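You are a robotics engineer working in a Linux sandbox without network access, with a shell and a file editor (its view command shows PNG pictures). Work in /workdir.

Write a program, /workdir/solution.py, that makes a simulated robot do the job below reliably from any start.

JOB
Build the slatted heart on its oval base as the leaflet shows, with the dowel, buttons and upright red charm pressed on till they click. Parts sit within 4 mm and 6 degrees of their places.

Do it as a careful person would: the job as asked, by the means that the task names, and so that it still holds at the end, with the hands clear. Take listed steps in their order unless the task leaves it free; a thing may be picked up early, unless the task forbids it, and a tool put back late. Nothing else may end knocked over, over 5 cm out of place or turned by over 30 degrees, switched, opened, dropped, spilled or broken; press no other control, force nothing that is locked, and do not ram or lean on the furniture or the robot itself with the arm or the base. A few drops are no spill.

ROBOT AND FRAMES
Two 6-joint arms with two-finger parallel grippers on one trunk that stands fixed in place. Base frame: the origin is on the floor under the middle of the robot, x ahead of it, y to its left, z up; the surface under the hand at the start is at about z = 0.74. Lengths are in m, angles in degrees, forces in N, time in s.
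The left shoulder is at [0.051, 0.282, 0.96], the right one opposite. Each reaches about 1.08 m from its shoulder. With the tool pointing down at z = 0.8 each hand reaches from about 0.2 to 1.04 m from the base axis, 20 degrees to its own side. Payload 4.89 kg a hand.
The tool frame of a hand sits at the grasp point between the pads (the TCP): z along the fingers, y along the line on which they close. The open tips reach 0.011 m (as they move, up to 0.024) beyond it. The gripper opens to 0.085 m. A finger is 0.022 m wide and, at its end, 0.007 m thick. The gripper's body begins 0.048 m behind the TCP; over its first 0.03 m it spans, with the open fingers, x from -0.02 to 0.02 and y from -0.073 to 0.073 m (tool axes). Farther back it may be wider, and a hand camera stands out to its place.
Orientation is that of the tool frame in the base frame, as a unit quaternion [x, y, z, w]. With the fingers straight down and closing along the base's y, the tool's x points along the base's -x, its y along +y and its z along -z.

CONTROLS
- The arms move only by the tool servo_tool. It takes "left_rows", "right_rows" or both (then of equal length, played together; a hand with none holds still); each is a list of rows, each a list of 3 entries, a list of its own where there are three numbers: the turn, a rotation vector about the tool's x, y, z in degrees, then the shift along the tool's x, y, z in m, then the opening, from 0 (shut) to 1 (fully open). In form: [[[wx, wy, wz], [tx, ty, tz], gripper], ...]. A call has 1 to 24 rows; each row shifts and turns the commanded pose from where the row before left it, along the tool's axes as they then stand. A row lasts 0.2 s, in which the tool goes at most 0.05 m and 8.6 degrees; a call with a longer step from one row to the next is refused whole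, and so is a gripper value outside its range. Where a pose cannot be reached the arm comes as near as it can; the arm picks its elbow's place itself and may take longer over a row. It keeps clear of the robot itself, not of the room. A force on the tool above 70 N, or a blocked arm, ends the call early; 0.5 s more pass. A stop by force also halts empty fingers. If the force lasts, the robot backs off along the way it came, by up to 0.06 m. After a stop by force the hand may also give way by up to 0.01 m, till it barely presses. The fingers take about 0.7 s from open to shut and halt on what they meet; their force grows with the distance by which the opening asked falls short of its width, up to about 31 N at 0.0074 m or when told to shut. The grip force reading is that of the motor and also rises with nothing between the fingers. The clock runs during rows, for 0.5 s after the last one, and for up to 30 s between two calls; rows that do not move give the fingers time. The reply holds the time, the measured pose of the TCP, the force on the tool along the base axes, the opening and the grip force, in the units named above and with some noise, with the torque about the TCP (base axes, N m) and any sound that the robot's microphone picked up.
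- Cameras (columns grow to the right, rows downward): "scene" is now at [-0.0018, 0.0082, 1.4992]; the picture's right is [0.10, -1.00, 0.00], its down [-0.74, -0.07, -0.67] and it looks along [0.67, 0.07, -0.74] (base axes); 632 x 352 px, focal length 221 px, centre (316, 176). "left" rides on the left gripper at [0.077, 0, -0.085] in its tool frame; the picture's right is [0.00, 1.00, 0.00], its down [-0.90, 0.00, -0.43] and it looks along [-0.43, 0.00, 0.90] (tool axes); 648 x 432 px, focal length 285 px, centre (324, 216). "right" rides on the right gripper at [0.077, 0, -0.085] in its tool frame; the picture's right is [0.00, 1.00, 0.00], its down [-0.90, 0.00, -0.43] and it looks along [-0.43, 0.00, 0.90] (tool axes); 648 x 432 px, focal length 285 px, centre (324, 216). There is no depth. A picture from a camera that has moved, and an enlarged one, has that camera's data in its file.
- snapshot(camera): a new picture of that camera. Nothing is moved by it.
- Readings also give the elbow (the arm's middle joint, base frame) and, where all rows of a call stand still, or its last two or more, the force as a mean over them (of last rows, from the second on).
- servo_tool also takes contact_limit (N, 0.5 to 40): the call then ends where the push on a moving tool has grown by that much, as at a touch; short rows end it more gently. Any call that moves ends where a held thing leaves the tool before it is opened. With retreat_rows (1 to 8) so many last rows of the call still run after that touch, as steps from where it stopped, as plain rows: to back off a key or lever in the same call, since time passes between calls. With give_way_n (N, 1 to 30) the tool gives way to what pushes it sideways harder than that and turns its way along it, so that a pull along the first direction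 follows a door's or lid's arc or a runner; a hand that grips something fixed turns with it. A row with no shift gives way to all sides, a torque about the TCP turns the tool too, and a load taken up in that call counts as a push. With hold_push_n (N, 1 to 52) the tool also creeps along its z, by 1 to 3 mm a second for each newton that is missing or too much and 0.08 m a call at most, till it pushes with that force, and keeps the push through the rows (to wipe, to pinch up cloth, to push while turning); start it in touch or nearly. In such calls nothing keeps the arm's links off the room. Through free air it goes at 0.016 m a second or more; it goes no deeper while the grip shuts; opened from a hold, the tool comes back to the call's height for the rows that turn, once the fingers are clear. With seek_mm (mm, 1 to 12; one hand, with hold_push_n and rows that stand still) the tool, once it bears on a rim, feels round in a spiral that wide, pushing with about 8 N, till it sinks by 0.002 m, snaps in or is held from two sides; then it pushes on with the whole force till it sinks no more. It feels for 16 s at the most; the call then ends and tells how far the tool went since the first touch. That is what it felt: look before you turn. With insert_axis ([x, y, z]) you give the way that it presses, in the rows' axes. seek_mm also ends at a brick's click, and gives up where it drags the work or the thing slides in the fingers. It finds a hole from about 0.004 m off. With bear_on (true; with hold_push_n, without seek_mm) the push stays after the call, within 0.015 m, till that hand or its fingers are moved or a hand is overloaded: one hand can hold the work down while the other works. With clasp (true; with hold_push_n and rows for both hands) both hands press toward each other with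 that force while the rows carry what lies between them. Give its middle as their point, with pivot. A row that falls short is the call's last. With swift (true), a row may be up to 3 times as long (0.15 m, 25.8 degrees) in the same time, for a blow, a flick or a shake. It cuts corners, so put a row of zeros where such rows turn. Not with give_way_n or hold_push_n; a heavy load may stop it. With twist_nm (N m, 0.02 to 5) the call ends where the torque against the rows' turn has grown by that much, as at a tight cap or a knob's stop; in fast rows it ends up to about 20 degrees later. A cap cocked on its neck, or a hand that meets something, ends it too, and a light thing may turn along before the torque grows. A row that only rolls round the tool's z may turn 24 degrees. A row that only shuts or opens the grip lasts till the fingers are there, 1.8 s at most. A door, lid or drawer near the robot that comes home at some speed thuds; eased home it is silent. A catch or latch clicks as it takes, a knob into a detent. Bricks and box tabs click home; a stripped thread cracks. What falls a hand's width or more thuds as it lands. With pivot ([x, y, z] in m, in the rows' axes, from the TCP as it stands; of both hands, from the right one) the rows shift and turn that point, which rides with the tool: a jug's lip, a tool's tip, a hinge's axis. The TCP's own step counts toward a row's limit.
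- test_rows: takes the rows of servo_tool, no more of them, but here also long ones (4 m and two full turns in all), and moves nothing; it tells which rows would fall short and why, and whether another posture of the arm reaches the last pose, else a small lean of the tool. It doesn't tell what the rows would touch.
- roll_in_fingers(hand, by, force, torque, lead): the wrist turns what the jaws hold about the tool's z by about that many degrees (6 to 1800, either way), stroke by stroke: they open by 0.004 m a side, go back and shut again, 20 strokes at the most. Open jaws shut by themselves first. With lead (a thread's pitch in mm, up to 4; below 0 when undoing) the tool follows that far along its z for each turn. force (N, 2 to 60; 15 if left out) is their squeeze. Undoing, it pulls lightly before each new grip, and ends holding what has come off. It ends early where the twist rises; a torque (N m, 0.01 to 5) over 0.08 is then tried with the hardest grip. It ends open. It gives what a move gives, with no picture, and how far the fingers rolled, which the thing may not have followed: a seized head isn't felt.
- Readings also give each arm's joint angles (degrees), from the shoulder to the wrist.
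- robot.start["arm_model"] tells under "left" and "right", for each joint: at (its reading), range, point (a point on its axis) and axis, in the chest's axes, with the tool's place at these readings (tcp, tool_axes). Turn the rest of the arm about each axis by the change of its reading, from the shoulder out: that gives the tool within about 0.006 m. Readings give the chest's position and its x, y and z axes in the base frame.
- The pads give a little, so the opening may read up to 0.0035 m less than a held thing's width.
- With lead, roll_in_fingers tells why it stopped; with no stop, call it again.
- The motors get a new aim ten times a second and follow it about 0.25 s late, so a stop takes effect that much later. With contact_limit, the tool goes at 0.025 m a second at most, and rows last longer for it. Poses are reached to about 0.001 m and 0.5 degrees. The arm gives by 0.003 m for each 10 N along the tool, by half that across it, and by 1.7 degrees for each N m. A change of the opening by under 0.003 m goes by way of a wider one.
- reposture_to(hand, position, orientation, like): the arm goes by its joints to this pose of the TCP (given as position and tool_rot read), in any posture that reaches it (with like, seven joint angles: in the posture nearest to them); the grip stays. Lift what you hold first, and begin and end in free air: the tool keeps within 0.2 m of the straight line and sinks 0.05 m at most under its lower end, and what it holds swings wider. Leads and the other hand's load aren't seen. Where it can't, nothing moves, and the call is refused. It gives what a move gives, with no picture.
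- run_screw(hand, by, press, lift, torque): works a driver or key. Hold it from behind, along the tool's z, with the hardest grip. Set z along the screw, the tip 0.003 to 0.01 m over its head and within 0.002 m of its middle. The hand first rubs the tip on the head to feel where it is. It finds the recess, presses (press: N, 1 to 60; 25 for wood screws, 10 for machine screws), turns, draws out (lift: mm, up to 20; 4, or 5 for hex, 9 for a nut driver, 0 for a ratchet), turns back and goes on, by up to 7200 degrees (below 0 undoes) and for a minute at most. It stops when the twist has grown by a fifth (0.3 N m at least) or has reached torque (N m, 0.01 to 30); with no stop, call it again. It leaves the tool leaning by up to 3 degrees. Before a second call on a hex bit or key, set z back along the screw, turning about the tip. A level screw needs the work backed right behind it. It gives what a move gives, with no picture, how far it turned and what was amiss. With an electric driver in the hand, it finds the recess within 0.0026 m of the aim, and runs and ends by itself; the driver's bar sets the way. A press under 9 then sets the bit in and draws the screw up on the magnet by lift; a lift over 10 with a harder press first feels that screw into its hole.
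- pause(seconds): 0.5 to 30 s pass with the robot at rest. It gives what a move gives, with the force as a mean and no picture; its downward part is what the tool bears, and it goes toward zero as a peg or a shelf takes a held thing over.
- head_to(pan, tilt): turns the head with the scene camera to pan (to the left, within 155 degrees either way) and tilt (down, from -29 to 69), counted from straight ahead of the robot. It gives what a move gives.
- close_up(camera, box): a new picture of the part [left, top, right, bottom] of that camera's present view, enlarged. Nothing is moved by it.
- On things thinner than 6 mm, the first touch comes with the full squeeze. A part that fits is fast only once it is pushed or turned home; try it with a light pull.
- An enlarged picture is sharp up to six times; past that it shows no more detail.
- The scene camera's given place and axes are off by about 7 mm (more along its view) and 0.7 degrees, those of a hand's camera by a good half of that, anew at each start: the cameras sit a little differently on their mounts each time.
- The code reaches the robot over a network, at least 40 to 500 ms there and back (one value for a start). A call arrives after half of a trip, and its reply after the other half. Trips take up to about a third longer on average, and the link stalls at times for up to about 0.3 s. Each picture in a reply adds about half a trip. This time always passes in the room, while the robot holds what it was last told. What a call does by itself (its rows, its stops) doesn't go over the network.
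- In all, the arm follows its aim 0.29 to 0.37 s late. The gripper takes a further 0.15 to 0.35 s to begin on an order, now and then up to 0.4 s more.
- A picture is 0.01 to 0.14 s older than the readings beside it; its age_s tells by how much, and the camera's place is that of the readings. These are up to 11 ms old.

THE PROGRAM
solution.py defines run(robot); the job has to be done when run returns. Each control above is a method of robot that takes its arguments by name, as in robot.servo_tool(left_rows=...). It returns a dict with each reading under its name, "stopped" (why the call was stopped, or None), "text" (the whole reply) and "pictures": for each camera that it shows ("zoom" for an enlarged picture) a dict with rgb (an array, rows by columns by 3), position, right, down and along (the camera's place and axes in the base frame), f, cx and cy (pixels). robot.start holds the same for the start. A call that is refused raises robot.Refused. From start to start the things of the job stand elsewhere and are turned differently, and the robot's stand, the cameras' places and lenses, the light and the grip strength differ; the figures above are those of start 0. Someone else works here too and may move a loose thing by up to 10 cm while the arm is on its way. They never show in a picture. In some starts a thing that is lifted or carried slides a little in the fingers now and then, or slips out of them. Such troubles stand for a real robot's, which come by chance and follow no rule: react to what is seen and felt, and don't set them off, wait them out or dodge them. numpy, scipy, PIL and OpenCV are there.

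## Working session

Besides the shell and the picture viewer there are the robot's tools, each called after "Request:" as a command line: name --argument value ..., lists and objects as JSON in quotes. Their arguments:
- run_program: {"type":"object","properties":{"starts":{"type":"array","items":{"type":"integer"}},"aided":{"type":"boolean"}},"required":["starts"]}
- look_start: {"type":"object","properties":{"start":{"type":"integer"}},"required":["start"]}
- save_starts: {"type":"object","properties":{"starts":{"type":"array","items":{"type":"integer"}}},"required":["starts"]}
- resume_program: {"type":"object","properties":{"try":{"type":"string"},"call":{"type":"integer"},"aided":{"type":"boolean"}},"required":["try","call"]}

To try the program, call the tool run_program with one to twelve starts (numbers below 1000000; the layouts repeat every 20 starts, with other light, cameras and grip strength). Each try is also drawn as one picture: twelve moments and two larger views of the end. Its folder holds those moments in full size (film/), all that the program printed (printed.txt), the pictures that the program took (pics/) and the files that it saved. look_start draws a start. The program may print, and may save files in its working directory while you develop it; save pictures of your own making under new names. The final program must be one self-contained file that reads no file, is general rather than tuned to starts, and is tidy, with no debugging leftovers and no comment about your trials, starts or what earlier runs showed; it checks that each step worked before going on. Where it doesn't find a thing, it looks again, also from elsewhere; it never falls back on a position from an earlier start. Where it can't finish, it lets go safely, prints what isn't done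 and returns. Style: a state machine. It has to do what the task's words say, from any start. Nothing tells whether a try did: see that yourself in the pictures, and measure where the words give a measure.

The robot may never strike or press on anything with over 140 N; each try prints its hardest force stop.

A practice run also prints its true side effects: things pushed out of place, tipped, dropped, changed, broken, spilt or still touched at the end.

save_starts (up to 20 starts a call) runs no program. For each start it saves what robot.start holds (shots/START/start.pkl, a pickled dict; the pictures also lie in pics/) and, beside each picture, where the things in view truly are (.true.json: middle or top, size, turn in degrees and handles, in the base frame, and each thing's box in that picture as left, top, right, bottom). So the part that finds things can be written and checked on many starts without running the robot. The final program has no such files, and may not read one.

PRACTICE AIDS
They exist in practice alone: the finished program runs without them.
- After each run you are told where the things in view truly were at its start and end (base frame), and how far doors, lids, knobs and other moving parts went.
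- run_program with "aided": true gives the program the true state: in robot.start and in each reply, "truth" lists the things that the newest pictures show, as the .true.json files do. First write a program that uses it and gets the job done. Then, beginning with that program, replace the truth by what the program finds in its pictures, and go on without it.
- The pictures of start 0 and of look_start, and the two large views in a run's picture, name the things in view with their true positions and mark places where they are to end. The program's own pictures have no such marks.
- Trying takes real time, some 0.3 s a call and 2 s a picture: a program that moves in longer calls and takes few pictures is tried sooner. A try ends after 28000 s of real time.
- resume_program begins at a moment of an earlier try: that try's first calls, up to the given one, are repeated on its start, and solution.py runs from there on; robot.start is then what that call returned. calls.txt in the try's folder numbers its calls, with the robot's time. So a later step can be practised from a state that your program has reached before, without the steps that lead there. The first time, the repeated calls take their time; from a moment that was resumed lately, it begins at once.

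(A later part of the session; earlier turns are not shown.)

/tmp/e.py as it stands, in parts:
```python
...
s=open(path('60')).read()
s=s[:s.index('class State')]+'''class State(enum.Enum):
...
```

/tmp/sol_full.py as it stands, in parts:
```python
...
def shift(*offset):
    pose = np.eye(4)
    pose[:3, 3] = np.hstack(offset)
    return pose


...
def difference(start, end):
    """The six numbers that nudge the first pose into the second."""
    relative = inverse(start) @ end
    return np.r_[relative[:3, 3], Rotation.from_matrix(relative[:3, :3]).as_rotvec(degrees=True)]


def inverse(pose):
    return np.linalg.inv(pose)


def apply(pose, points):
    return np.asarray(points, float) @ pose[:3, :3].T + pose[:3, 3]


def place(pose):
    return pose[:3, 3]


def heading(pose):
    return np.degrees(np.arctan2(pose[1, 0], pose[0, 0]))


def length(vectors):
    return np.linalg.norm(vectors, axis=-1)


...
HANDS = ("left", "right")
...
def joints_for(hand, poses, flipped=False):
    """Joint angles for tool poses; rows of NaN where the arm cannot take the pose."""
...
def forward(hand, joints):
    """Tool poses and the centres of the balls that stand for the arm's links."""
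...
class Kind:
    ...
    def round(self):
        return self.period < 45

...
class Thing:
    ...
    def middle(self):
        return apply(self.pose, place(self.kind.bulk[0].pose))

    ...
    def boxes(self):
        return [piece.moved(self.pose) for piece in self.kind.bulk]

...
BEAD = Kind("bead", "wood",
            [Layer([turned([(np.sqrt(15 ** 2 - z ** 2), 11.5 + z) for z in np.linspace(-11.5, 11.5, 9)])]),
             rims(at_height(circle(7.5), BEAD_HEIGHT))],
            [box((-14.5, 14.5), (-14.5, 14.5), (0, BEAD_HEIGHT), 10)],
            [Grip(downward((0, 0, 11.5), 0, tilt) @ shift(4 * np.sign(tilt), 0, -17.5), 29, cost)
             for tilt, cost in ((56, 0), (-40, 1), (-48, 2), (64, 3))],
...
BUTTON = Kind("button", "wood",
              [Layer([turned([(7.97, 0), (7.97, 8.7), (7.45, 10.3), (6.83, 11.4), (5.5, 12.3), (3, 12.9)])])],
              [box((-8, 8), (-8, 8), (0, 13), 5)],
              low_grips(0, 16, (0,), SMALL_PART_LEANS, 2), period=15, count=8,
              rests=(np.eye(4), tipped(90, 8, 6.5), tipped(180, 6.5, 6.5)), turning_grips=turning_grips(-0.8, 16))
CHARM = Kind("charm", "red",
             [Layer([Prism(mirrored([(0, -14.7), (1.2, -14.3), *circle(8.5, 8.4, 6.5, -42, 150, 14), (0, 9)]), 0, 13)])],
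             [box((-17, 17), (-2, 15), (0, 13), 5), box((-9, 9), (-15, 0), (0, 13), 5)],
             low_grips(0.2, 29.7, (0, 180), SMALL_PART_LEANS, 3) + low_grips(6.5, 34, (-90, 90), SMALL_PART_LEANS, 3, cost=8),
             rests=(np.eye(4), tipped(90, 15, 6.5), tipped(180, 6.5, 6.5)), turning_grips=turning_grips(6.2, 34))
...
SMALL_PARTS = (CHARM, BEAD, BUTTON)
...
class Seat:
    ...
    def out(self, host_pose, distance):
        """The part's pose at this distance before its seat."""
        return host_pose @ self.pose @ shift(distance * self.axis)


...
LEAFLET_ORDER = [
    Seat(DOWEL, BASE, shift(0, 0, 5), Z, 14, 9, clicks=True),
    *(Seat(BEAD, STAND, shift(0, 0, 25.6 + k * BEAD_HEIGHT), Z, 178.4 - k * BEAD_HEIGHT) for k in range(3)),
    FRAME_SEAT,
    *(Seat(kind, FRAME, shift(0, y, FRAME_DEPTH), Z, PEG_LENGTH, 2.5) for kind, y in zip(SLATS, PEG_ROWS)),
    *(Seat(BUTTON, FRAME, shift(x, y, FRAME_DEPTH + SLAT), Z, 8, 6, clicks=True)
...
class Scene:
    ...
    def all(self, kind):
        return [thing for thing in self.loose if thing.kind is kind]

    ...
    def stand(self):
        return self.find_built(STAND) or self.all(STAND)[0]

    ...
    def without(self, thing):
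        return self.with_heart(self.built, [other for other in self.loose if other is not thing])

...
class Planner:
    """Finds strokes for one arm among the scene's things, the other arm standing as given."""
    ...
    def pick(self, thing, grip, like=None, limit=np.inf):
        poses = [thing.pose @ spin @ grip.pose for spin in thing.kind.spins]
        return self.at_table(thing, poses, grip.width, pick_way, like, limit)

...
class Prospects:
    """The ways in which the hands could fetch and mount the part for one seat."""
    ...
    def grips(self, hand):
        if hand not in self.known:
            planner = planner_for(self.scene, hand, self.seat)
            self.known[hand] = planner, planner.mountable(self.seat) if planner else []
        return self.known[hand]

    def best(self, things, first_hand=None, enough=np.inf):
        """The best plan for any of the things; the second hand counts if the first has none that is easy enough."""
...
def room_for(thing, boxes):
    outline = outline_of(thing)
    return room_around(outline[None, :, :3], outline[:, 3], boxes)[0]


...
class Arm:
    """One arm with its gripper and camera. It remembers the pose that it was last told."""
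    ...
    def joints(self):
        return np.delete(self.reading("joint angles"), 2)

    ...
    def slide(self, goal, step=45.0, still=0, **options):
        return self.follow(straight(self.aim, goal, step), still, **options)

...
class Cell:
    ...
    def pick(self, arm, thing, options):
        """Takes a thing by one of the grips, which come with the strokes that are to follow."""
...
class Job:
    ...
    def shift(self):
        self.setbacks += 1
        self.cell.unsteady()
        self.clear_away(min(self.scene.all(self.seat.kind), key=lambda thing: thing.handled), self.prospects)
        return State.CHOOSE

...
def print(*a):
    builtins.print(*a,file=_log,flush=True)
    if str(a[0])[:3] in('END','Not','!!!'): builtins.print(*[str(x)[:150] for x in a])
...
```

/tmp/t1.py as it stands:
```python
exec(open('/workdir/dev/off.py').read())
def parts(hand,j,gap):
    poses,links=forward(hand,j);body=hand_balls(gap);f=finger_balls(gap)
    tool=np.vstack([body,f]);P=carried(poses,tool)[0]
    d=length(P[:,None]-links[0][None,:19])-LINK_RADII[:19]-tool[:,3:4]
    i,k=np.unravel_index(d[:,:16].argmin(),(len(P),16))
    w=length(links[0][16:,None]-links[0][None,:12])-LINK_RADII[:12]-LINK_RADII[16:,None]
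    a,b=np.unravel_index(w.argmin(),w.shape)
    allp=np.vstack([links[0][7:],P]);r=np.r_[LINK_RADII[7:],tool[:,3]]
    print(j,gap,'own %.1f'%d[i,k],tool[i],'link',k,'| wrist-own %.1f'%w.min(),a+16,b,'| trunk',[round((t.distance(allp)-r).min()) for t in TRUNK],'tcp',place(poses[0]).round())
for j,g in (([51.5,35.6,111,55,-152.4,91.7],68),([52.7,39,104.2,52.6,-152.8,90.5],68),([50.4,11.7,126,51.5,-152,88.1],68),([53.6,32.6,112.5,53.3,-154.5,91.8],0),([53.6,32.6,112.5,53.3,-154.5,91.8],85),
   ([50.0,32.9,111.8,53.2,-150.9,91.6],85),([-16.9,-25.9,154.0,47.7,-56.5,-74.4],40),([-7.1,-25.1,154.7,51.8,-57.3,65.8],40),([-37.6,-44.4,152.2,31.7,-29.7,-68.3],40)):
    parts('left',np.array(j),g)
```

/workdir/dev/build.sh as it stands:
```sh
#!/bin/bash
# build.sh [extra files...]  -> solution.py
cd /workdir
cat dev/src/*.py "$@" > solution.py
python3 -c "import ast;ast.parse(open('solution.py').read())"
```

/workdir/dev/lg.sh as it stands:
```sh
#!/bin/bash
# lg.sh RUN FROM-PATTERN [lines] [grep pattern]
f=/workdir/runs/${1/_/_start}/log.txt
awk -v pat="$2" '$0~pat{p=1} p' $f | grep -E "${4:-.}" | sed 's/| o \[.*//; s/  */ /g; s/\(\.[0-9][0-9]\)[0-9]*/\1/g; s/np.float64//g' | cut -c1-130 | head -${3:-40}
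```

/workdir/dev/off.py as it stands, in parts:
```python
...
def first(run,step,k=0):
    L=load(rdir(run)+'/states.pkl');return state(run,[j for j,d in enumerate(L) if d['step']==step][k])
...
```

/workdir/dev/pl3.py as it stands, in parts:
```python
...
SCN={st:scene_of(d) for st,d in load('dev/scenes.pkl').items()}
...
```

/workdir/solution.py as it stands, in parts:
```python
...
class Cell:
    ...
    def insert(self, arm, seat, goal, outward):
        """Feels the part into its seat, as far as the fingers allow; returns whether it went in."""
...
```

```bash
cd /workdir; grep -l 'misfit s0.23' runs/04[123]_*/log.txt; grep -h -B12 -A8 'misfit s0.23' runs/04[123]_*/log.txt | cut -c1-150; cat >> /tmp/t1.py <<'E'
print()
for run in ('043_18','043_1','043_13','043_15','043_17','043_3','043_7','043_10'):
  for step in (5,6,7,8):
    try: s,d=first(run,step)
    except Exception: continue
    seat=LEAFLET_ORDER[step];pr=Prospects(s,seat);pl=pr.best(s.all(seat.kind),'left',15)
    if not pl: print(run,step,'none');continue
    planner,opts=pr.grips(pl.hand);m=[o[1] for o in opts if o[0] is pl.grip][0];h=pl.hand
    a=joints_for(h,shift(0,0,60)@pl.stroke.pose)[0]
    print(run,step,h,'site',place(s.stand.pose)[:2].round(),round(heading(s.stand.pose)),'from',a.round(),'to',m.joints.round())
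E
python /tmp/t1.py | tail -n +11
```

```text
runs/042_start3/log.txt
  fit28 #216 locate s0.44 d [-13.95  -6.22   0.    -0.     0.     2.58] at [628.1  78.5 739.9]
  fit29 #220 locate s0.84 d [-0.72  0.32 -0.   -0.    0.    4.07] at [628.4  82.8 740. ]
== choose step 2 #220 t449.3 cpu36
== mount step 2 #220 t449.3 cpu36
  fit30 #223 measure_hold s0.93 d [ 0.03 -0.   -0.03 -0.    0.    0.  ] at [631.7  88.1 994.9]
  fit31 #224 measure_host s0.82 d [ 1.13 -0.06  0.   -0.    0.04  0.19] at [628.2  81.7 740. ]
  fit32 #225 measure_host s0.72 d [-1.04  0.14  0.   -0.   -0.   -0.  ] at [628.5  82.7 740. ]
   #231 t471.5 r n15 p [626.8  74.8 963.2] F [0.2, 0.8, 0.3] g 0.0291    | o [ 379.4  398.9 1189.6]
   #232 t477.3 r n24 p [626.9  74.  869.1] F [-0.3, -0.4, 0.4] g 0.0291    | o [ 379.5  398.9 1189.6]
   #233 t480.7 r n12 p [626.   73.6 822.3] F [0.5, -0.5, 0.4] g 0.0291    | o [ 379.5  398.9 1189.6]
   #234 t482.7 r n5 p [626.4  73.7 814.8] F [-0.3, -0.3, 0.8] g 0.0291    | o [ 379.5  398.9 1189.6]
== check step 2 #237 t487.2 cpu37
  fit33 #238 misfit s0.23 d [ 3.38 -0.52  2.44 -0.02  0.07  0.  ] at [627.5  79.4 791. ]
misfit None
Could not see that the part sits: the bead has fallen off.
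== recover step 2 #241 t496.5 cpu38
== choose step 2 #241 t496.5 cpu38
== fetch step 2 #241 t496.5 cpu39
  fit34 #244 locate s1.00 d [-0.41  1.14  0.   -0.   -0.   -0.  ] at [633.1  52.1 759. ]
   #248 t515.2 r n12 p [635.9  40.5 783.3] F [0.1, 0.1, 0.3] g 0.0402    | o [ 383.   401.7 1190.5]
   gap 19.0 -> 0.0294
043_18 5 left site [559.   6.] -91 from [ -4.  20. 119. 141.  78. -82.] to [  43.   29.  125.   65. -120.   90.]
043_18 6 left site [559.   6.] -91 from [ -0.   5. 136. 142.  90. -78.] to [  45.   23.  123.   57. -134.   90.]
043_1 5 left site [537.  -6.] -89 from [ -1.  14. 127. 141.  90. -91.] to [  53.   34.  116.   60. -143.   90.]
043_1 6 left site [537.  -5.] -90 from [ -10.   -7.  148.  142.   90. -100.] to [  49.   24.  122.   56. -140.   90.]
043_1 7 left site [537.  -5.] -90 from [ -8.   2. 140. 142.  90. -98.] to [  49.   19.  122.   52. -140.   89.]
043_1 8 left site [537.  -5.] -90 from [  9. -10. 152. 141.  90.  99.] to [ 57.  46. 106. 243. 148.  89.]
043_13 5 left site [555.  33.] -91 from [  2.  16. 125. 140. 102. -88.] to [  51.   35.  113.   58. -152.   90.]
043_15 5 left site [553. 106.] -90 from [ -5.  17. 123. 141. 102. -95.] to [  45.   30.  124.   64. -147.   90.]
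043_15 6 left site [554. 106.] -90 from [ 32.   4. 140. 144.  90. -52.] to [  40.   18.  132.   59. -130.   90.]
043_15 7 left site [554. 106.] -90 from [-20.   6. 136. 142.  90.  70.] to [  33.    7.  136.   53. -124.  -90.]
043_15 8 left site [554. 106.] -90 from [ -9. -12. 153. 141.  90. -99.] to [ 45.  39. 125. 254. 135. -91.]
043_17 5 left site [ 557. -131.] -90 from [ 17.  27. 107. 134.  90. -73.] to [  59.   45.   93.   47. -149.   90.]
043_17 6 left site [ 557. -131.] -91 from [ 16.  11. 129. 140.  90. -74.] to [  57.   35.  101.   46. -146.   91.]
043_17 7 left site [ 557. -131.] -91 from [  8.  15. 125. 142.  78. -82.] to [ 52.  50. 110. 251. 129. -90.]
043_17 8 left site [ 557. -131.] -91 from [ 32.  13. 127. 140.  90. -58.] to [ 61.  54.  84. 228. 151. -90.]
043_3 5 left site [646.  20.] -90 from [ -2.  54.  58. 115. 102.  76.] to [  45.   40.  102.   52. -147.  -90.]
043_3 6 left site [647.  21.] -90 from [ -11.   37.   88.  125.   90. -107.] to [ 36.  54. 115. 259. 126. -90.]
043_3 7 left site [647.  21.] -90 from [ 10.  46.  72. 119.  90.  16.] to [ 41.  50. 111. 251. 130.  90.]
043_3 8 left site [647.  21.] -90 from [  -5.   29.  102.  131.   90. -101.] to [ 45.  46. 104. 240. 134. -90.]
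043_7 5 left site [594.  91.] -90 from [  0.  45.  76. 122. 102. -96.] to [  43.   33.  118.   61. -145.   90.]
043_7 6 left site [593. 101.] -89 from [ -2.  28. 103. 131.  90.  82.] to [ 42.  54. 117. 262. 133.  90.]
043_7 7 left site [593. 101.] -89 from [  -9.   35.   92.  127.   90. -105.] to [ 32.  46. 131. 267. 123. -90.]
043_7 8 left site [593. 101.] -89 from [ -12.   21.  115.  137.   90. -108.] to [ 30.  36. 134. 260. 121. -90.]
043_10 5 left site [552. 165.] -91 from [ -10.   17.  124.  143.  102. -100.] to [  38.   26.  133.   69. -139.   90.]
043_10 6 left site [552. 164.] -90 from [-30.  -2. 144. 142.  90.  60.] to [  21.    8.  146.   65. -111.  -91.]
043_10 7 left site [552. 164.] -90 from [ -13.    6.  135.  142.   90. -103.] to [  22.    1.  144.   55. -112.  -91.]
043_10 8 left site [552. 164.] -90 from [ -18.  -13.  154.  140.   90. -108.] to [ 38.  36. 134. 260. 127. -90.]
```

```bash
cd /workdir; cat dev/res.py; cat > /tmp/x1.py <<'E'
_sw=Arm.swing_wrist
def sw(self,pose,joints):
    builtins.print('swing from',self.joints,'to',joints.round(1),'tcp',place(self.pose).round(),place(pose).round(),'other',self.link.arms['right'].joints)
    try: return _sw(self,pose,joints)
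    except Trouble as t:
        builtins.print(t)
        step=difference(self.aim,pose)
        builtins.print(self.link.robot.test_rows(left_rows=[[step[3:].tolist(),(step[:3]/1000).tolist(),self.opening/85]])['text'])
        for b in (-20,-30,-45):
            j=joints.copy();j[4]=b
            try: builtins.print(b,_sw(self,forward('left',j)[0][0],j),self.joints);break
            except Trouble as t: builtins.print(b,t)
        raise SystemExit
Arm.swing_wrist=sw
E
python dev/res.py 043_18 6 0 /tmp/x1.py
```

```text
# res.py RUN STEP [which]  -> builds solution.py resuming at the CHOOSE of that step; prints the call number
import sys,pickle,base64,subprocess,glob
run='/workdir/runs/'+sys.argv[1].replace('_','_start');L=[d for d in pickle.load(open(run+'/states.pkl','rb')) if d['step']==int(sys.argv[2])]
d=L[int(sys.argv[3]) if len(sys.argv)>3 else 0]
open('/tmp/resume.py','w').write(f'RESUME={base64.b64encode(pickle.dumps(d))!r}\n')
subprocess.run(['/workdir/dev/build.sh','dev/hook.py','/tmp/resume.py',*sys.argv[4:]]);print(run.split('/')[-1],'call',d['call'])
043_start18 call 304
```

Request:
resume_program --try "043_start18" --call 304

```text
start 18: the program ran to its end; ended at 600 s after 17 calls; force stops 0; side effects: sh frame is still touched; sh blue is still touched; picture: runs/045_start18/film.png
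truly, at the start (base frame, m): oval base middle [0.574, -0.023, 0.749], turned 177.0 degrees; large bead middle [0.633, -0.5, 0.752], turned -87.0 degrees; large bead middle [0.336, -0.149, 0.752], turned 172.0 degrees; large bead middle [0.731, -0.381, 0.752], turned 97.0 degrees; batten frame middle [0.484, -0.261, 0.761], turned 99.0 degrees; white slat middle [0.584, 0.269, 0.756], turned -79.0 degrees; blue slat middle [0.451, 0.244, 0.756], turned -79.0 degrees; purple slat middle [0.511, 0.255, 0.76], turned -79.0 degrees; black slat middle [0.382, 0.231, 0.756], turned -79.0 degrees; square dowel middle [0.6, -0.44, 0.844], turned -90.0 degrees; wooden button middle [0.432, -0.028, 0.747], turned -96.0 degrees; wooden button middle [0.425, -0.065, 0.747], turned -162.0 degrees; wooden button middle [0.438, -0.45, 0.752], turned 159.0 degrees; wooden button middle [0.619, -0.156, 0.747], turned -23.0 degrees; wooden button middle [0.629, -0.275, 0.752], turned -116.0 degrees; red heart charm middle [0.604, -0.369, 0.751], turned -127.0 degrees
truly, at the end (base frame, m): oval base middle [0.571, 0.006, 0.751], turned 89.0 degrees; large bead middle [0.57, 0.006, 0.779], turned -166.0 degrees; large bead middle [0.568, 0.006, 0.802], turned 111.0 degrees; batten frame middle [0.556, 0.006, 0.957], turned -92.0 degrees; white slat middle [0.556, 0.008, 0.877], turned -92.0 degrees; blue slat middle [0.383, 0.009, 1.019], turned -6.0 degrees; purple slat middle [0.511, 0.255, 0.76], turned -79.0 degrees; black slat middle [0.382, 0.231, 0.756], turned -79.0 degrees; wooden button middle [0.356, -0.017, 0.747], turned 153.0 degrees; wooden button middle [0.432, -0.028, 0.747], turned -96.0 degrees; wooden button middle [0.425, -0.065, 0.747], turned -162.0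 degrees; wooden button middle [0.296, -0.293, 0.747], turned 129.0 degrees; wooden button middle [0.619, -0.156, 0.747], turned -23.0 degrees; wooden button middle [0.628, -0.275, 0.752], turned -116.0 degrees; heart leaflet middle [0.829, -0.108, 0.873], turned -95.0 degrees; slat tray middle [0.485, 0.251, 0.748], turned -79.0 degrees
swing from [ 23.   16.3 130.8 102.3 -14.8   0.1] to [ 16.5  13.6 132.6 115.4  14.1 -19.5] tcp [ 328.  -93. 1012.] [313. -40. 946.] other [22.8 42.8 56.1 67.6 75.8 20.1]
swing from [  4.1  -4.1 128.5  77.8  13.8  -6.5] to [ 12.5  -0.8 132.2  65.3 -14.1  29.5] tcp [ 353.   29. 1050.] [ 354.  -23. 1058.] other [22.8 42.8 56.1 67.6 75.8 20.1]
reposture_to was refused: it found no way there; nothing moved
left hand would fall short: row 1 (row 1: the arm can't take that pose from this posture; short by 0.026 m and 28.0 degrees; another posture of the arm reaches the last pose)
-20 reposture_to was refused: it found no way there; nothing moved
-30 reposture_to was refused: it found no way there; nothing moved
-45 reposture_to was refused: it found no way there; nothing moved
```

```bash
cd /workdir; cat > /tmp/x1.py <<'E'
_sw=Arm.swing_wrist
def sw(self,pose,joints):
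    try: return _sw(self,pose,joints)
    except Trouble as t:
        j0=self.joints.copy();p0=self.aim
        def attempt(tag,j):
            try: r=_sw(self,forward('left',j)[0][0],j);builtins.print(tag,'OK',r,j.round(),place(self.pose).round());return True
            except Trouble as t: builtins.print(tag,'refused',j.round(),place(forward('left',j)[0][0]).round());return False
        j=j0.copy();j[4]+=3
        if attempt('same side',j): attempt('back',j0)
        j=j0.copy();j[4]=-14
        if attempt('bend only',j): attempt('back',j0)
        j=joints.copy();j[4]=14
        if attempt('goal unflipped',j): attempt('back',j0)
        for off in ((0,0,40),(0,0,80),(0,0,140),(0,60,0),(0,130,0),(-40,0,0)):
            self.slide(shift(*off)@p0,20,still=1)
            ja=self.joints.copy();j=ja+joints-j0
            if attempt(f'moved {off} {ja}',j): attempt('back',ja)
        raise SystemExit
Arm.swing_wrist=sw
E
python dev/res.py 043_18 6 0 /tmp/x1.py
```

```text
043_start18 call 304
```

Request:
resume_program --try "043_start18" --call 304

```text
start 18: the program ran to its end; ended at 629 s after 36 calls; force stops 0; side effects: sh frame is still touched; sh blue is still touched; picture: runs/046_start18/film.png
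truly, at the start (base frame, m): oval base middle [0.574, -0.023, 0.749], turned 177.0 degrees; large bead middle [0.633, -0.5, 0.752], turned -87.0 degrees; large bead middle [0.336, -0.149, 0.752], turned 172.0 degrees; large bead middle [0.731, -0.381, 0.752], turned 97.0 degrees; batten frame middle [0.484, -0.261, 0.761], turned 99.0 degrees; white slat middle [0.584, 0.269, 0.756], turned -79.0 degrees; blue slat middle [0.451, 0.244, 0.756], turned -79.0 degrees; purple slat middle [0.511, 0.255, 0.76], turned -79.0 degrees; black slat middle [0.382, 0.231, 0.756], turned -79.0 degrees; square dowel middle [0.6, -0.44, 0.844], turned -90.0 degrees; wooden button middle [0.432, -0.028, 0.747], turned -96.0 degrees; wooden button middle [0.425, -0.065, 0.747], turned -162.0 degrees; wooden button middle [0.438, -0.45, 0.752], turned 159.0 degrees; wooden button middle [0.619, -0.156, 0.747], turned -23.0 degrees; wooden button middle [0.629, -0.275, 0.752], turned -116.0 degrees; red heart charm middle [0.604, -0.369, 0.751], turned -127.0 degrees
truly, at the end (base frame, m): oval base middle [0.57, 0.006, 0.751], turned 89.0 degrees; large bead middle [0.567, 0.006, 0.825], turned 81.0 degrees; large bead middle [0.569, 0.006, 0.778], turned -166.0 degrees; large bead middle [0.567, 0.006, 0.801], turned 111.0 degrees; batten frame middle [0.556, 0.006, 0.957], turned -92.0 degrees; white slat middle [0.556, 0.008, 0.877], turned -92.0 degrees; blue slat middle [0.344, 0.007, 1.02], turned -7.0 degrees; purple slat middle [0.511, 0.255, 0.76], turned -79.0 degrees; black slat middle [0.382, 0.231, 0.756], turned -79.0 degrees; square dowel middle [0.567, 0.006, 0.846], turned -2.0 degrees; wooden button middle [0.356, -0.017, 0.747], turned 153.0 degrees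; wooden button middle [0.432, -0.028, 0.747], turned -96.0 degrees; wooden button middle [0.425, -0.065, 0.747], turned -162.0 degrees; wooden button middle [0.296, -0.293, 0.747], turned 129.0 degrees; wooden button middle [0.619, -0.156, 0.747], turned -23.0 degrees; wooden button middle [0.628, -0.275, 0.752], turned -116.0 degrees
same side OK None [  4.  -4. 128.  79.  17.  -5.] [ 348.   31. 1046.]
back OK None [  4.  -4. 128.  79.  14.  -5.] [ 356.   27. 1054.]
bend only OK None [  4.  -4. 128.  79. -14.  -5.] [ 438.   21. 1137.]
back OK None [  4.  -4. 128.  79.  14.  -5.] [ 356.   27. 1054.]
goal unflipped OK None [ 13.  -1. 132.  65.  14.  29.] [ 249.   -1. 1010.]
back OK None [  4.  -4. 128.  79.  14.  -5.] [ 356.   27. 1055.]
moved (0, 0, 40) [  4.1  -7.5 124.4  70.4  14.4  -6.7] refused [ 12.  -4. 129.  57. -13.  28.] [ 355.  -23. 1091.]
moved (0, 0, 80) [  4.  -10.  119.8  63.2  14.4  -6.9] refused [ 12.  -7. 124.  50. -13.  27.] [ 362.  -24. 1131.]
moved (0, 0, 140) [  4.3 -12.3 112.6  53.8  14.   -6.8] refused [ 13.  -9. 117.  40. -14.  28.] [ 369.  -27. 1189.]
moved (0, 60, 0) [ -5.5  -5.  126.3  57.4  22.2 -25.1] refused [  3.  -2. 130.  44.  -6.   9.] [ 367.   30. 1041.]
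moved (0, 130, 0) [-17.3  -5.5 125.8  47.9  33.1 -34.5] OK None [ -9.  -2. 130.  35.   5.  -0.] [ 381.   91. 1046.]
back OK None [-17.  -6. 126.  48.  33. -34.] [ 353.  158. 1049.]
moved (-40, 0, 0) [  4.7 -10.  133.   77.4  13.8  -5.7] refused [ 13.  -7. 137.  64. -14.  29.] [ 311.  -16. 1059.]
```

```bash
cd /workdir; cat > /tmp/x1.py <<'E'
_sw=Arm.swing_wrist
def sw(self,pose,joints):
    try: return _sw(self,pose,joints)
    except Trouble as t:
        j0=self.joints.copy();p0=self.aim
        def attempt(tag,j):
            try:
                r=_sw(self,forward('left',j)[0][0],j)
                if tag: builtins.print(tag,'OK',r,j.round(),place(self.pose).round(),np.abs(self.joints-j).max().round())
                return True
            except Trouble as t: builtins.print(tag,'refused',j.round(),place(forward('left',j)[0][0]).round());return False
        for d in ((8,0,0,0,-28,0),(0,3,4,0,-28,0),(0,0,0,-13,-28,0),(0,0,0,-35,-28,0),(0,0,0,0,-28,35),(0,0,0,-13,-28,35),(8,3,4,0,-28,0),(8,3,4,-13,-28,0),(8,3,4,0,-28,35),(0,3,4,-13,-28,35),(8,3,4,-13,-28,20),
                  (8,3,4,-13,-28,35),(16,3,4,-13,-28,35),(0,0,0,-13,-28,70),(0,0,0,0,-60,0),(0,0,0,0,-100,0)):
            if attempt(str(d),j0+d): attempt('',j0)
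        raise SystemExit
Arm.swing_wrist=sw
E
python dev/res.py 043_18 6 0 /tmp/x1.py
```

```text
043_start18 call 304
```

Request:
resume_program --try "043_start18" --call 304

```text
start 18: the program ran to its end; ended at 1620 s after 553 calls; force stops 0; side effects: none; picture: runs/047_start18/film.png
truly, at the start (base frame, m): oval base middle [0.574, -0.023, 0.749], turned 177.0 degrees; large bead middle [0.633, -0.5, 0.752], turned -87.0 degrees; large bead middle [0.336, -0.149, 0.752], turned 172.0 degrees; large bead middle [0.731, -0.381, 0.752], turned 97.0 degrees; batten frame middle [0.484, -0.261, 0.761], turned 99.0 degrees; white slat middle [0.584, 0.269, 0.756], turned -79.0 degrees; blue slat middle [0.451, 0.244, 0.756], turned -79.0 degrees; purple slat middle [0.511, 0.255, 0.76], turned -79.0 degrees; black slat middle [0.382, 0.231, 0.756], turned -79.0 degrees; square dowel middle [0.6, -0.44, 0.844], turned -90.0 degrees; wooden button middle [0.432, -0.028, 0.747], turned -96.0 degrees; wooden button middle [0.425, -0.065, 0.747], turned -162.0 degrees; wooden button middle [0.438, -0.45, 0.752], turned 159.0 degrees; wooden button middle [0.619, -0.156, 0.747], turned -23.0 degrees; wooden button middle [0.629, -0.275, 0.752], turned -116.0 degrees; red heart charm middle [0.604, -0.369, 0.751], turned -127.0 degrees
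truly, at the end (base frame, m): oval base middle [0.569, 0.004, 0.749], turned 88.0 degrees; large bead middle [0.568, 0.004, 0.823], turned 80.0 degrees; large bead middle [0.568, 0.004, 0.777], turned -166.0 degrees; large bead middle [0.568, 0.004, 0.8], turned 110.0 degrees; batten frame middle [0.561, 0.004, 0.953], turned -92.0 degrees; white slat middle [0.558, 0.004, 0.873], turned -92.0 degrees; blue slat middle [0.556, 0.004, 0.926], turned -92.0 degrees; purple slat middle [0.551, 0.005, 0.965], turned -92.0 degrees; black slat middle [0.554, 0.005, 1.016], turned 88.0 degrees; square dowel middle [0.568, 0.004, 0.844], turned -2.0 degrees; wooden button middle [0.543, -0.022, 1.009], turned -88.0 degrees; wooden button middle [0.546, 0.032, 1.009], turned -93.0 degrees; wooden button middle [0.547, 0.032, 0.965], turned -94.0 degrees; wooden button middle [0.548, 0.032, 0.926], turned 84.0 degrees; wooden button middle [0.545, -0.022, 0.965], turned 88.0 degrees; wooden button middle [0.548, 0.032, 0.892], turned 86.0 degrees
END step 18 calls 857 t 1620.2
```

```bash
cd /workdir; tail -8 runs/045_start18/calls.txt; cat dev/src/10_geometry.py dev/src/25_shapes.py dev/src/20_body.py > /tmp/geo.py; grep -n "^def box\|^class Box" dev/src/*.py; cat dev/src/10_geometry.py dev/src/20_body.py > solution.py; cat >> solution.py <<'E'
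def run(robot):
    last=[robot.start]
    J=lambda: np.delete(last[0]['left_joint angles'],2)
    j0=J();print(j0)
    def attempt(tag,j):
        pose=forward('left',j)[0][0]
        try:
            last[0]=robot.reposture_to(hand='left',position=(place(pose)/1000).tolist(),orientation=Rotation.from_matrix(pose[:3,:3]).as_quat().tolist(),like=np.insert(j,2,0).tolist())
            if tag: print(tag,'OK',j.round(),place(pose).round(),np.abs(J()-j).max().round())
            return True
        except robot.Refused as t: print(tag,'refused',j.round(),place(pose).round());return False
    for d in ((8,3,4,-13,-28,35),(8,0,0,0,-28,0),(0,3,4,0,-28,0),(0,0,0,-13,-28,0),(0,0,0,-35,-28,0),(0,0,0,0,-28,35),(0,0,0,-13,-28,35),(8,3,4,0,-28,0),(8,3,4,-13,-28,0),(8,3,4,0,-28,35),(0,3,4,-13,-28,35),(8,3,4,-13,-28,20),
                  (8,3,4,-13,-28,35),(16,3,4,-13,-28,35),(0,0,0,-13,-28,70),(0,0,0,0,-60,0),(0,0,0,0,-100,0)):
        if attempt(str(d),j0+d): attempt('',j0)
E
python -c "import solution"
```

```text
310 585.1 s servo_tool
311 586.6 s servo_tool
312 589.7 s servo_tool
313 591.3 s servo_tool
314 593.0 s servo_tool
315 594.3 s servo_tool
316 599.2 s servo_tool
317 599.6 s test_rows
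dev/src/10_geometry.py:93:class Box:
dev/src/10_geometry.py:118:def box(x, y, z, rounding=0.0):
```

Request:
resume_program --try "045_start18" --call 316

```text
start 18: the program ran to its end; ended at 628 s after 25 calls; force stops 0; side effects: sh frame is still touched; sh blue is still touched; picture: runs/048_start18/film.png
truly, at the start (base frame, m): oval base middle [0.574, -0.023, 0.749], turned 177.0 degrees; large bead middle [0.633, -0.5, 0.752], turned -87.0 degrees; large bead middle [0.336, -0.149, 0.752], turned 172.0 degrees; large bead middle [0.731, -0.381, 0.752], turned 97.0 degrees; batten frame middle [0.484, -0.261, 0.761], turned 99.0 degrees; white slat middle [0.584, 0.269, 0.756], turned -79.0 degrees; blue slat middle [0.451, 0.244, 0.756], turned -79.0 degrees; purple slat middle [0.511, 0.255, 0.76], turned -79.0 degrees; black slat middle [0.382, 0.231, 0.756], turned -79.0 degrees; square dowel middle [0.6, -0.44, 0.844], turned -90.0 degrees; wooden button middle [0.432, -0.028, 0.747], turned -96.0 degrees; wooden button middle [0.425, -0.065, 0.747], turned -162.0 degrees; wooden button middle [0.438, -0.45, 0.752], turned 159.0 degrees; wooden button middle [0.619, -0.156, 0.747], turned -23.0 degrees; wooden button middle [0.629, -0.275, 0.752], turned -116.0 degrees; red heart charm middle [0.604, -0.369, 0.751], turned -127.0 degrees
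truly, at the end (base frame, m): oval base middle [0.57, 0.006, 0.751], turned 89.0 degrees; large bead middle [0.567, 0.006, 0.825], turned 81.0 degrees; large bead middle [0.569, 0.006, 0.778], turned -166.0 degrees; large bead middle [0.567, 0.006, 0.802], turned 111.0 degrees; batten frame middle [0.556, 0.006, 0.957], turned -92.0 degrees; white slat middle [0.556, 0.008, 0.877], turned -92.0 degrees; blue slat middle [0.382, 0.009, 1.019], turned -6.0 degrees; purple slat middle [0.511, 0.255, 0.76], turned -79.0 degrees; black slat middle [0.382, 0.231, 0.756], turned -79.0 degrees; square dowel middle [0.567, 0.006, 0.846], turned -2.0 degrees; wooden button middle [0.356, -0.017, 0.747], turned 153.0 degrees; wooden button middle [0.432, -0.028, 0.747], turned -96.0 degrees; wooden button middle [0.425, -0.065, 0.747], turned -162.0 degrees; wooden button middle [0.296, -0.293, 0.747], turned 129.0 degrees; wooden button middle [0.619, -0.156, 0.747], turned -23.0 degrees; wooden button middle [0.628, -0.275, 0.752], turned -116.0 degrees
[  4.1  -4.1 128.5  77.8  13.8  -6.5]
(8, 3, 4, -13, -28, 35) refused [ 12.  -1. 132.  65. -14.  28.] [ 354.  -20. 1057.]
(8, 0, 0, 0, -28, 0) OK [ 12.  -4. 128.  78. -14.  -6.] [ 379.  -25. 1131.] 0.0
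(0, 3, 4, 0, -28, 0) OK [  4.  -1. 132.  78. -14.  -6.] [ 426.   24. 1080.] 0.0
(0, 0, 0, -13, -28, 0) OK [  4.  -4. 128.  65. -14.  -6.] [ 427.   24. 1106.] 0.0
(0, 0, 0, -35, -28, 0) refused [  4.  -4. 128.  43. -14.  -6.] [ 399.   26. 1072.]
(0, 0, 0, 0, -28, 35) OK [  4.  -4. 128.  78. -14.  28.] [ 438.   23. 1131.] 1.0
(0, 0, 0, -13, -28, 35) OK [  4.  -4. 128.  65. -14.  28.] [ 427.   24. 1106.] 1.0
(8, 3, 4, 0, -28, 0) OK [ 12.  -1. 132.  78. -14.  -6.] [ 367.  -23. 1080.] 1.0
(8, 3, 4, -13, -28, 0) OK [ 12.  -1. 132.  65. -14.  -6.] [ 354.  -20. 1057.] 1.0
(8, 3, 4, 0, -28, 35) OK [ 12.  -1. 132.  78. -14.  28.] [ 367.  -23. 1080.] 0.0
(0, 3, 4, -13, -28, 35) refused [  4.  -1. 132.  65. -14.  28.] [ 413.   25. 1057.]
(8, 3, 4, -13, -28, 20) refused [ 12.  -1. 132.  65. -14.  14.] [ 354.  -20. 1057.]
(8, 3, 4, -13, -28, 35) refused [ 12.  -1. 132.  65. -14.  28.] [ 354.  -20. 1057.]
(16, 3, 4, -13, -28, 35) refused [ 20.  -1. 132.  65. -14.  28.] [ 290.  -57. 1057.]
(0, 0, 0, -13, -28, 70) refused [  4.  -4. 128.  65. -14.  64.] [ 427.   24. 1106.]
(0, 0, 0, 0, -60, 0) refused [  4.  -4. 128.  78. -46.  -6.] [ 526.   84. 1210.]
(0, 0, 0, 0, -100, 0) refused [  4.  -4. 128.  78. -86.  -6.] [ 585.  232. 1256.]
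```

```bash
cd /workdir; cat > /tmp/t2.py <<'E'
exec(open('/workdir/dev/pl3.py').read().split("if __name__")[0])
print(sorted(SCN))
for st in sorted(SCN):
    if st>=20: continue
    sc=SCN[st];out=[]
    for t in sc.all(BUTTON)+sc.all(CHARM)+sc.all(BEAD):
        alone=sc.without(t);alone.loose=[x for x in alone.loose if x.kind not in SMALL_PARTS]
        ok=any(Planner(alone,h).pick(t,g) for h in HANDS[::-1] for g in t.kind.grips)
        if not ok:
            tr=min(sc.trays,key=lambda r:length(place(r.pose)-t.middle));q=apply(inverse(tr.pose),t.middle)
            near=sorted((round(room_for(t,x.boxes())),x.kind.name) for x in sc.loose if x is not t)[:2]
            out.append(f'{t.kind.name} {t.middle.round()} walls {134-abs(q[0]):.1f} {154-abs(q[1]):.1f} {near}')
    print(st,len(sc.all(BUTTON)),*out,sep='\n    ' if out else ' ')
E
time python /tmp/t2.py; dev/lg.sh 043_4 '== choose step 16' 50
```

```text
[0, 1, 2, 3, 4, 5, 6, 7, 8, 9, 10, 11, 12, 13, 15, 16]
0 8
1
    8
    button [ 573. -172.  752.] walls 9.8 16.3 [(40, 'bead'), (40, 'bead')]
2 7
3 8
4
    8
    button [ 644. -360.  752.] walls 19.5 13.7 [(40, 'bead'), (40, 'bead')]
5 8
6 8
7 8
8 8
9 8
10
    8
    button [ 287. -312.  752.] walls 17.2 7.8 [(40, 'bead'), (40, 'bead')]
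11 8
12 8
13 8
15 8
16 8
== choose step 16 #665 t1242.1 cpu142
== shift step 16 #665 t1242.1 cpu147
 fit97 #674 locate s1.00 d [-0.89 1.93 0. -0. 0. -0. ] at [ 644.3 -359.7 745. ]
hole 1.0
 gap 0.0 -> 0.00
 #678 t1279.4 r n17 p [ 651.4 -360.6 781.5] F [0.8, -0.1, 0.0] g 0.00 STOP row 17 
 #679 t1283.8 r n18 p [ 667.5 -343. 780.4] F [0.2, 0.9, 3.2] g 0.00 
 fit98 #682 locate s0.39 d [-7.75 -7.49 0. 0. -0. -0. ] at [ 653.5 -350.2 745. ]
 fit99 #686 examine s0.45 d [-0.08 0.06 0.59 0.16 -0.19 -1.1 ] at [ 652.8 -350.2 747.2]
 fit100 #686 examine s0.91 d [ 0.01 -0.04 -0.16 -0.58 0.08 -0.08] at [ 653.5 -349.4 744.8]
 fit101 #686 examine s0.47 d [ 0.07 0.03 -0.39 0.25 -0.11 0.38] at [ 652.8 -350.2 743.2]
== choose step 16 #686 t1291.6 cpu154
== shift step 16 #686 t1291.6 cpu157
 fit102 #690 locate s0.90 d [-0.22 0.03 0. 0. -0. 0.29] at [ 649.1 -354. 752.9]
 #697 t1313.6 r n7 p [ 662.4 -337.1 771.2] F [0.1, 0.4, 0.0] g 0.02 
Could not lay a part so that it can be gripped for mounting: the button is not where it was.
== recover step 16 #700 t1318.3 cpu157
== choose step 16 #703 t1323.1 cpu158
== shift step 16 #703 t1323.1 cpu163
 fit103 #705 locate s0.49 d [ 0.5 1.77 -0. 0. 0. 0. ] at [ 642. -369. 745.]
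 fit104 #709 examine s0.40 d [ 0.05 -0.01 -0.32 -1.59 -0.76 -8.13] at [ 640.9 -370.1 749. ]
 fit105 #709 examine s0.43 d [ 0.04 0.4 1.25 0.55 -0.04 -0.93] at [ 639.6 -371. 751.3]
 fit106 #709 examine s0.39 d [-0.2 -0.02 1.79 1.74 0.05 -0.91] at [ 640.5 -370.2 747.3]
Could not lay a part so that it can be gripped for mounting: the button is not where it was.
== recover step 16 #709 t1338.6 cpu170
== choose step 16 #711 t1343.8 cpu170
== shift step 16 #711 t1343.8 cpu175
 fit107 #713 locate s0.47 d [ 0.17 1.26 0. 0. 0. -0. ] at [ 642. -369.1 745. ]
 fit108 #717 examine s0.50 d [-0.17 -0.23 1.2 -0.25 -0.27 -1.88] at [ 640.8 -369.7 748.7]
 fit109 #717 examine s0.46 d [ 0.08 -0.03 -0.33 -0.1 -0.01 -1.25] at [ 641. -369. 744.8]
 fit110 #717 examine s0.50 d [ 0.08 0.28 -0.59 0.95 0.12 -0.55] at [ 641.1 -369.3 743. ]
Could not lay a part so that it can be gripped for mounting: the button is not where it was.
== recover step 16 #717 t1359.2 cpu182
== choose step 16 #719 t1364.5 cpu182
== shift step 16 #719 t1364.5 cpu188
 fit111 #721 locate s0.46 d [ 0.25 1.52 -0. 0. -0. 0. ] at [ 642. -369. 745.]
 fit112 #725 examine s0.50 d [-0.09 -0.05 0.83 0.44 -0.37 0.41] at [ 640.5 -370. 750.8]
 fit113 #725 examine s0.44 d [ -0.32 0.95 -0.82 2.15 -0.15 -12.7 ] at [ 639.4 -371.3 749. ]
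 fit114 #725 examine s0.51 d [ 0.03 0.03 0.28 0.32 -0.42 -0.05] at [ 640.5 -370.1 746.6]
Could not lay a part so that it can be gripped for mounting: the button is not where it was.
== recover step 16 #725 t1380.6 cpu195
== choose step 16 #727 t1385.8 cpu195
== shift step 16 #727 t1385.8 cpu200
 fit115 #729 locate s0.44 d [ 0. 1.47 -0. 0. -0. 0. ] at [ 641.6 -369. 745. ]
 fit116 #733 examine s0.49 d [-0.1 -0.06 1.43 1.39 -1.61 5.57] at [ 641. -369.6 750.1]
 fit117 #733 examine s0.43 d [ 0.11 0.07 0.52 0.35 -0. -1.22] at [ 640.1 -369.1 749.8]
 fit118 #733 examine s0.47 d [ 0.13 0.14 -0.06 0.71 -0.6 3.89] at [ 641.1 -369.6 745.3]
Could not lay a part so that it can be gripped for mounting: the button is not where it was.
== recover step 16 #733 t1401.0 cpu207
== choose step 16 #735 t1405.7 cpu207
real	0m12.928s
user	0m12.812s
sys	0m0.094s
```

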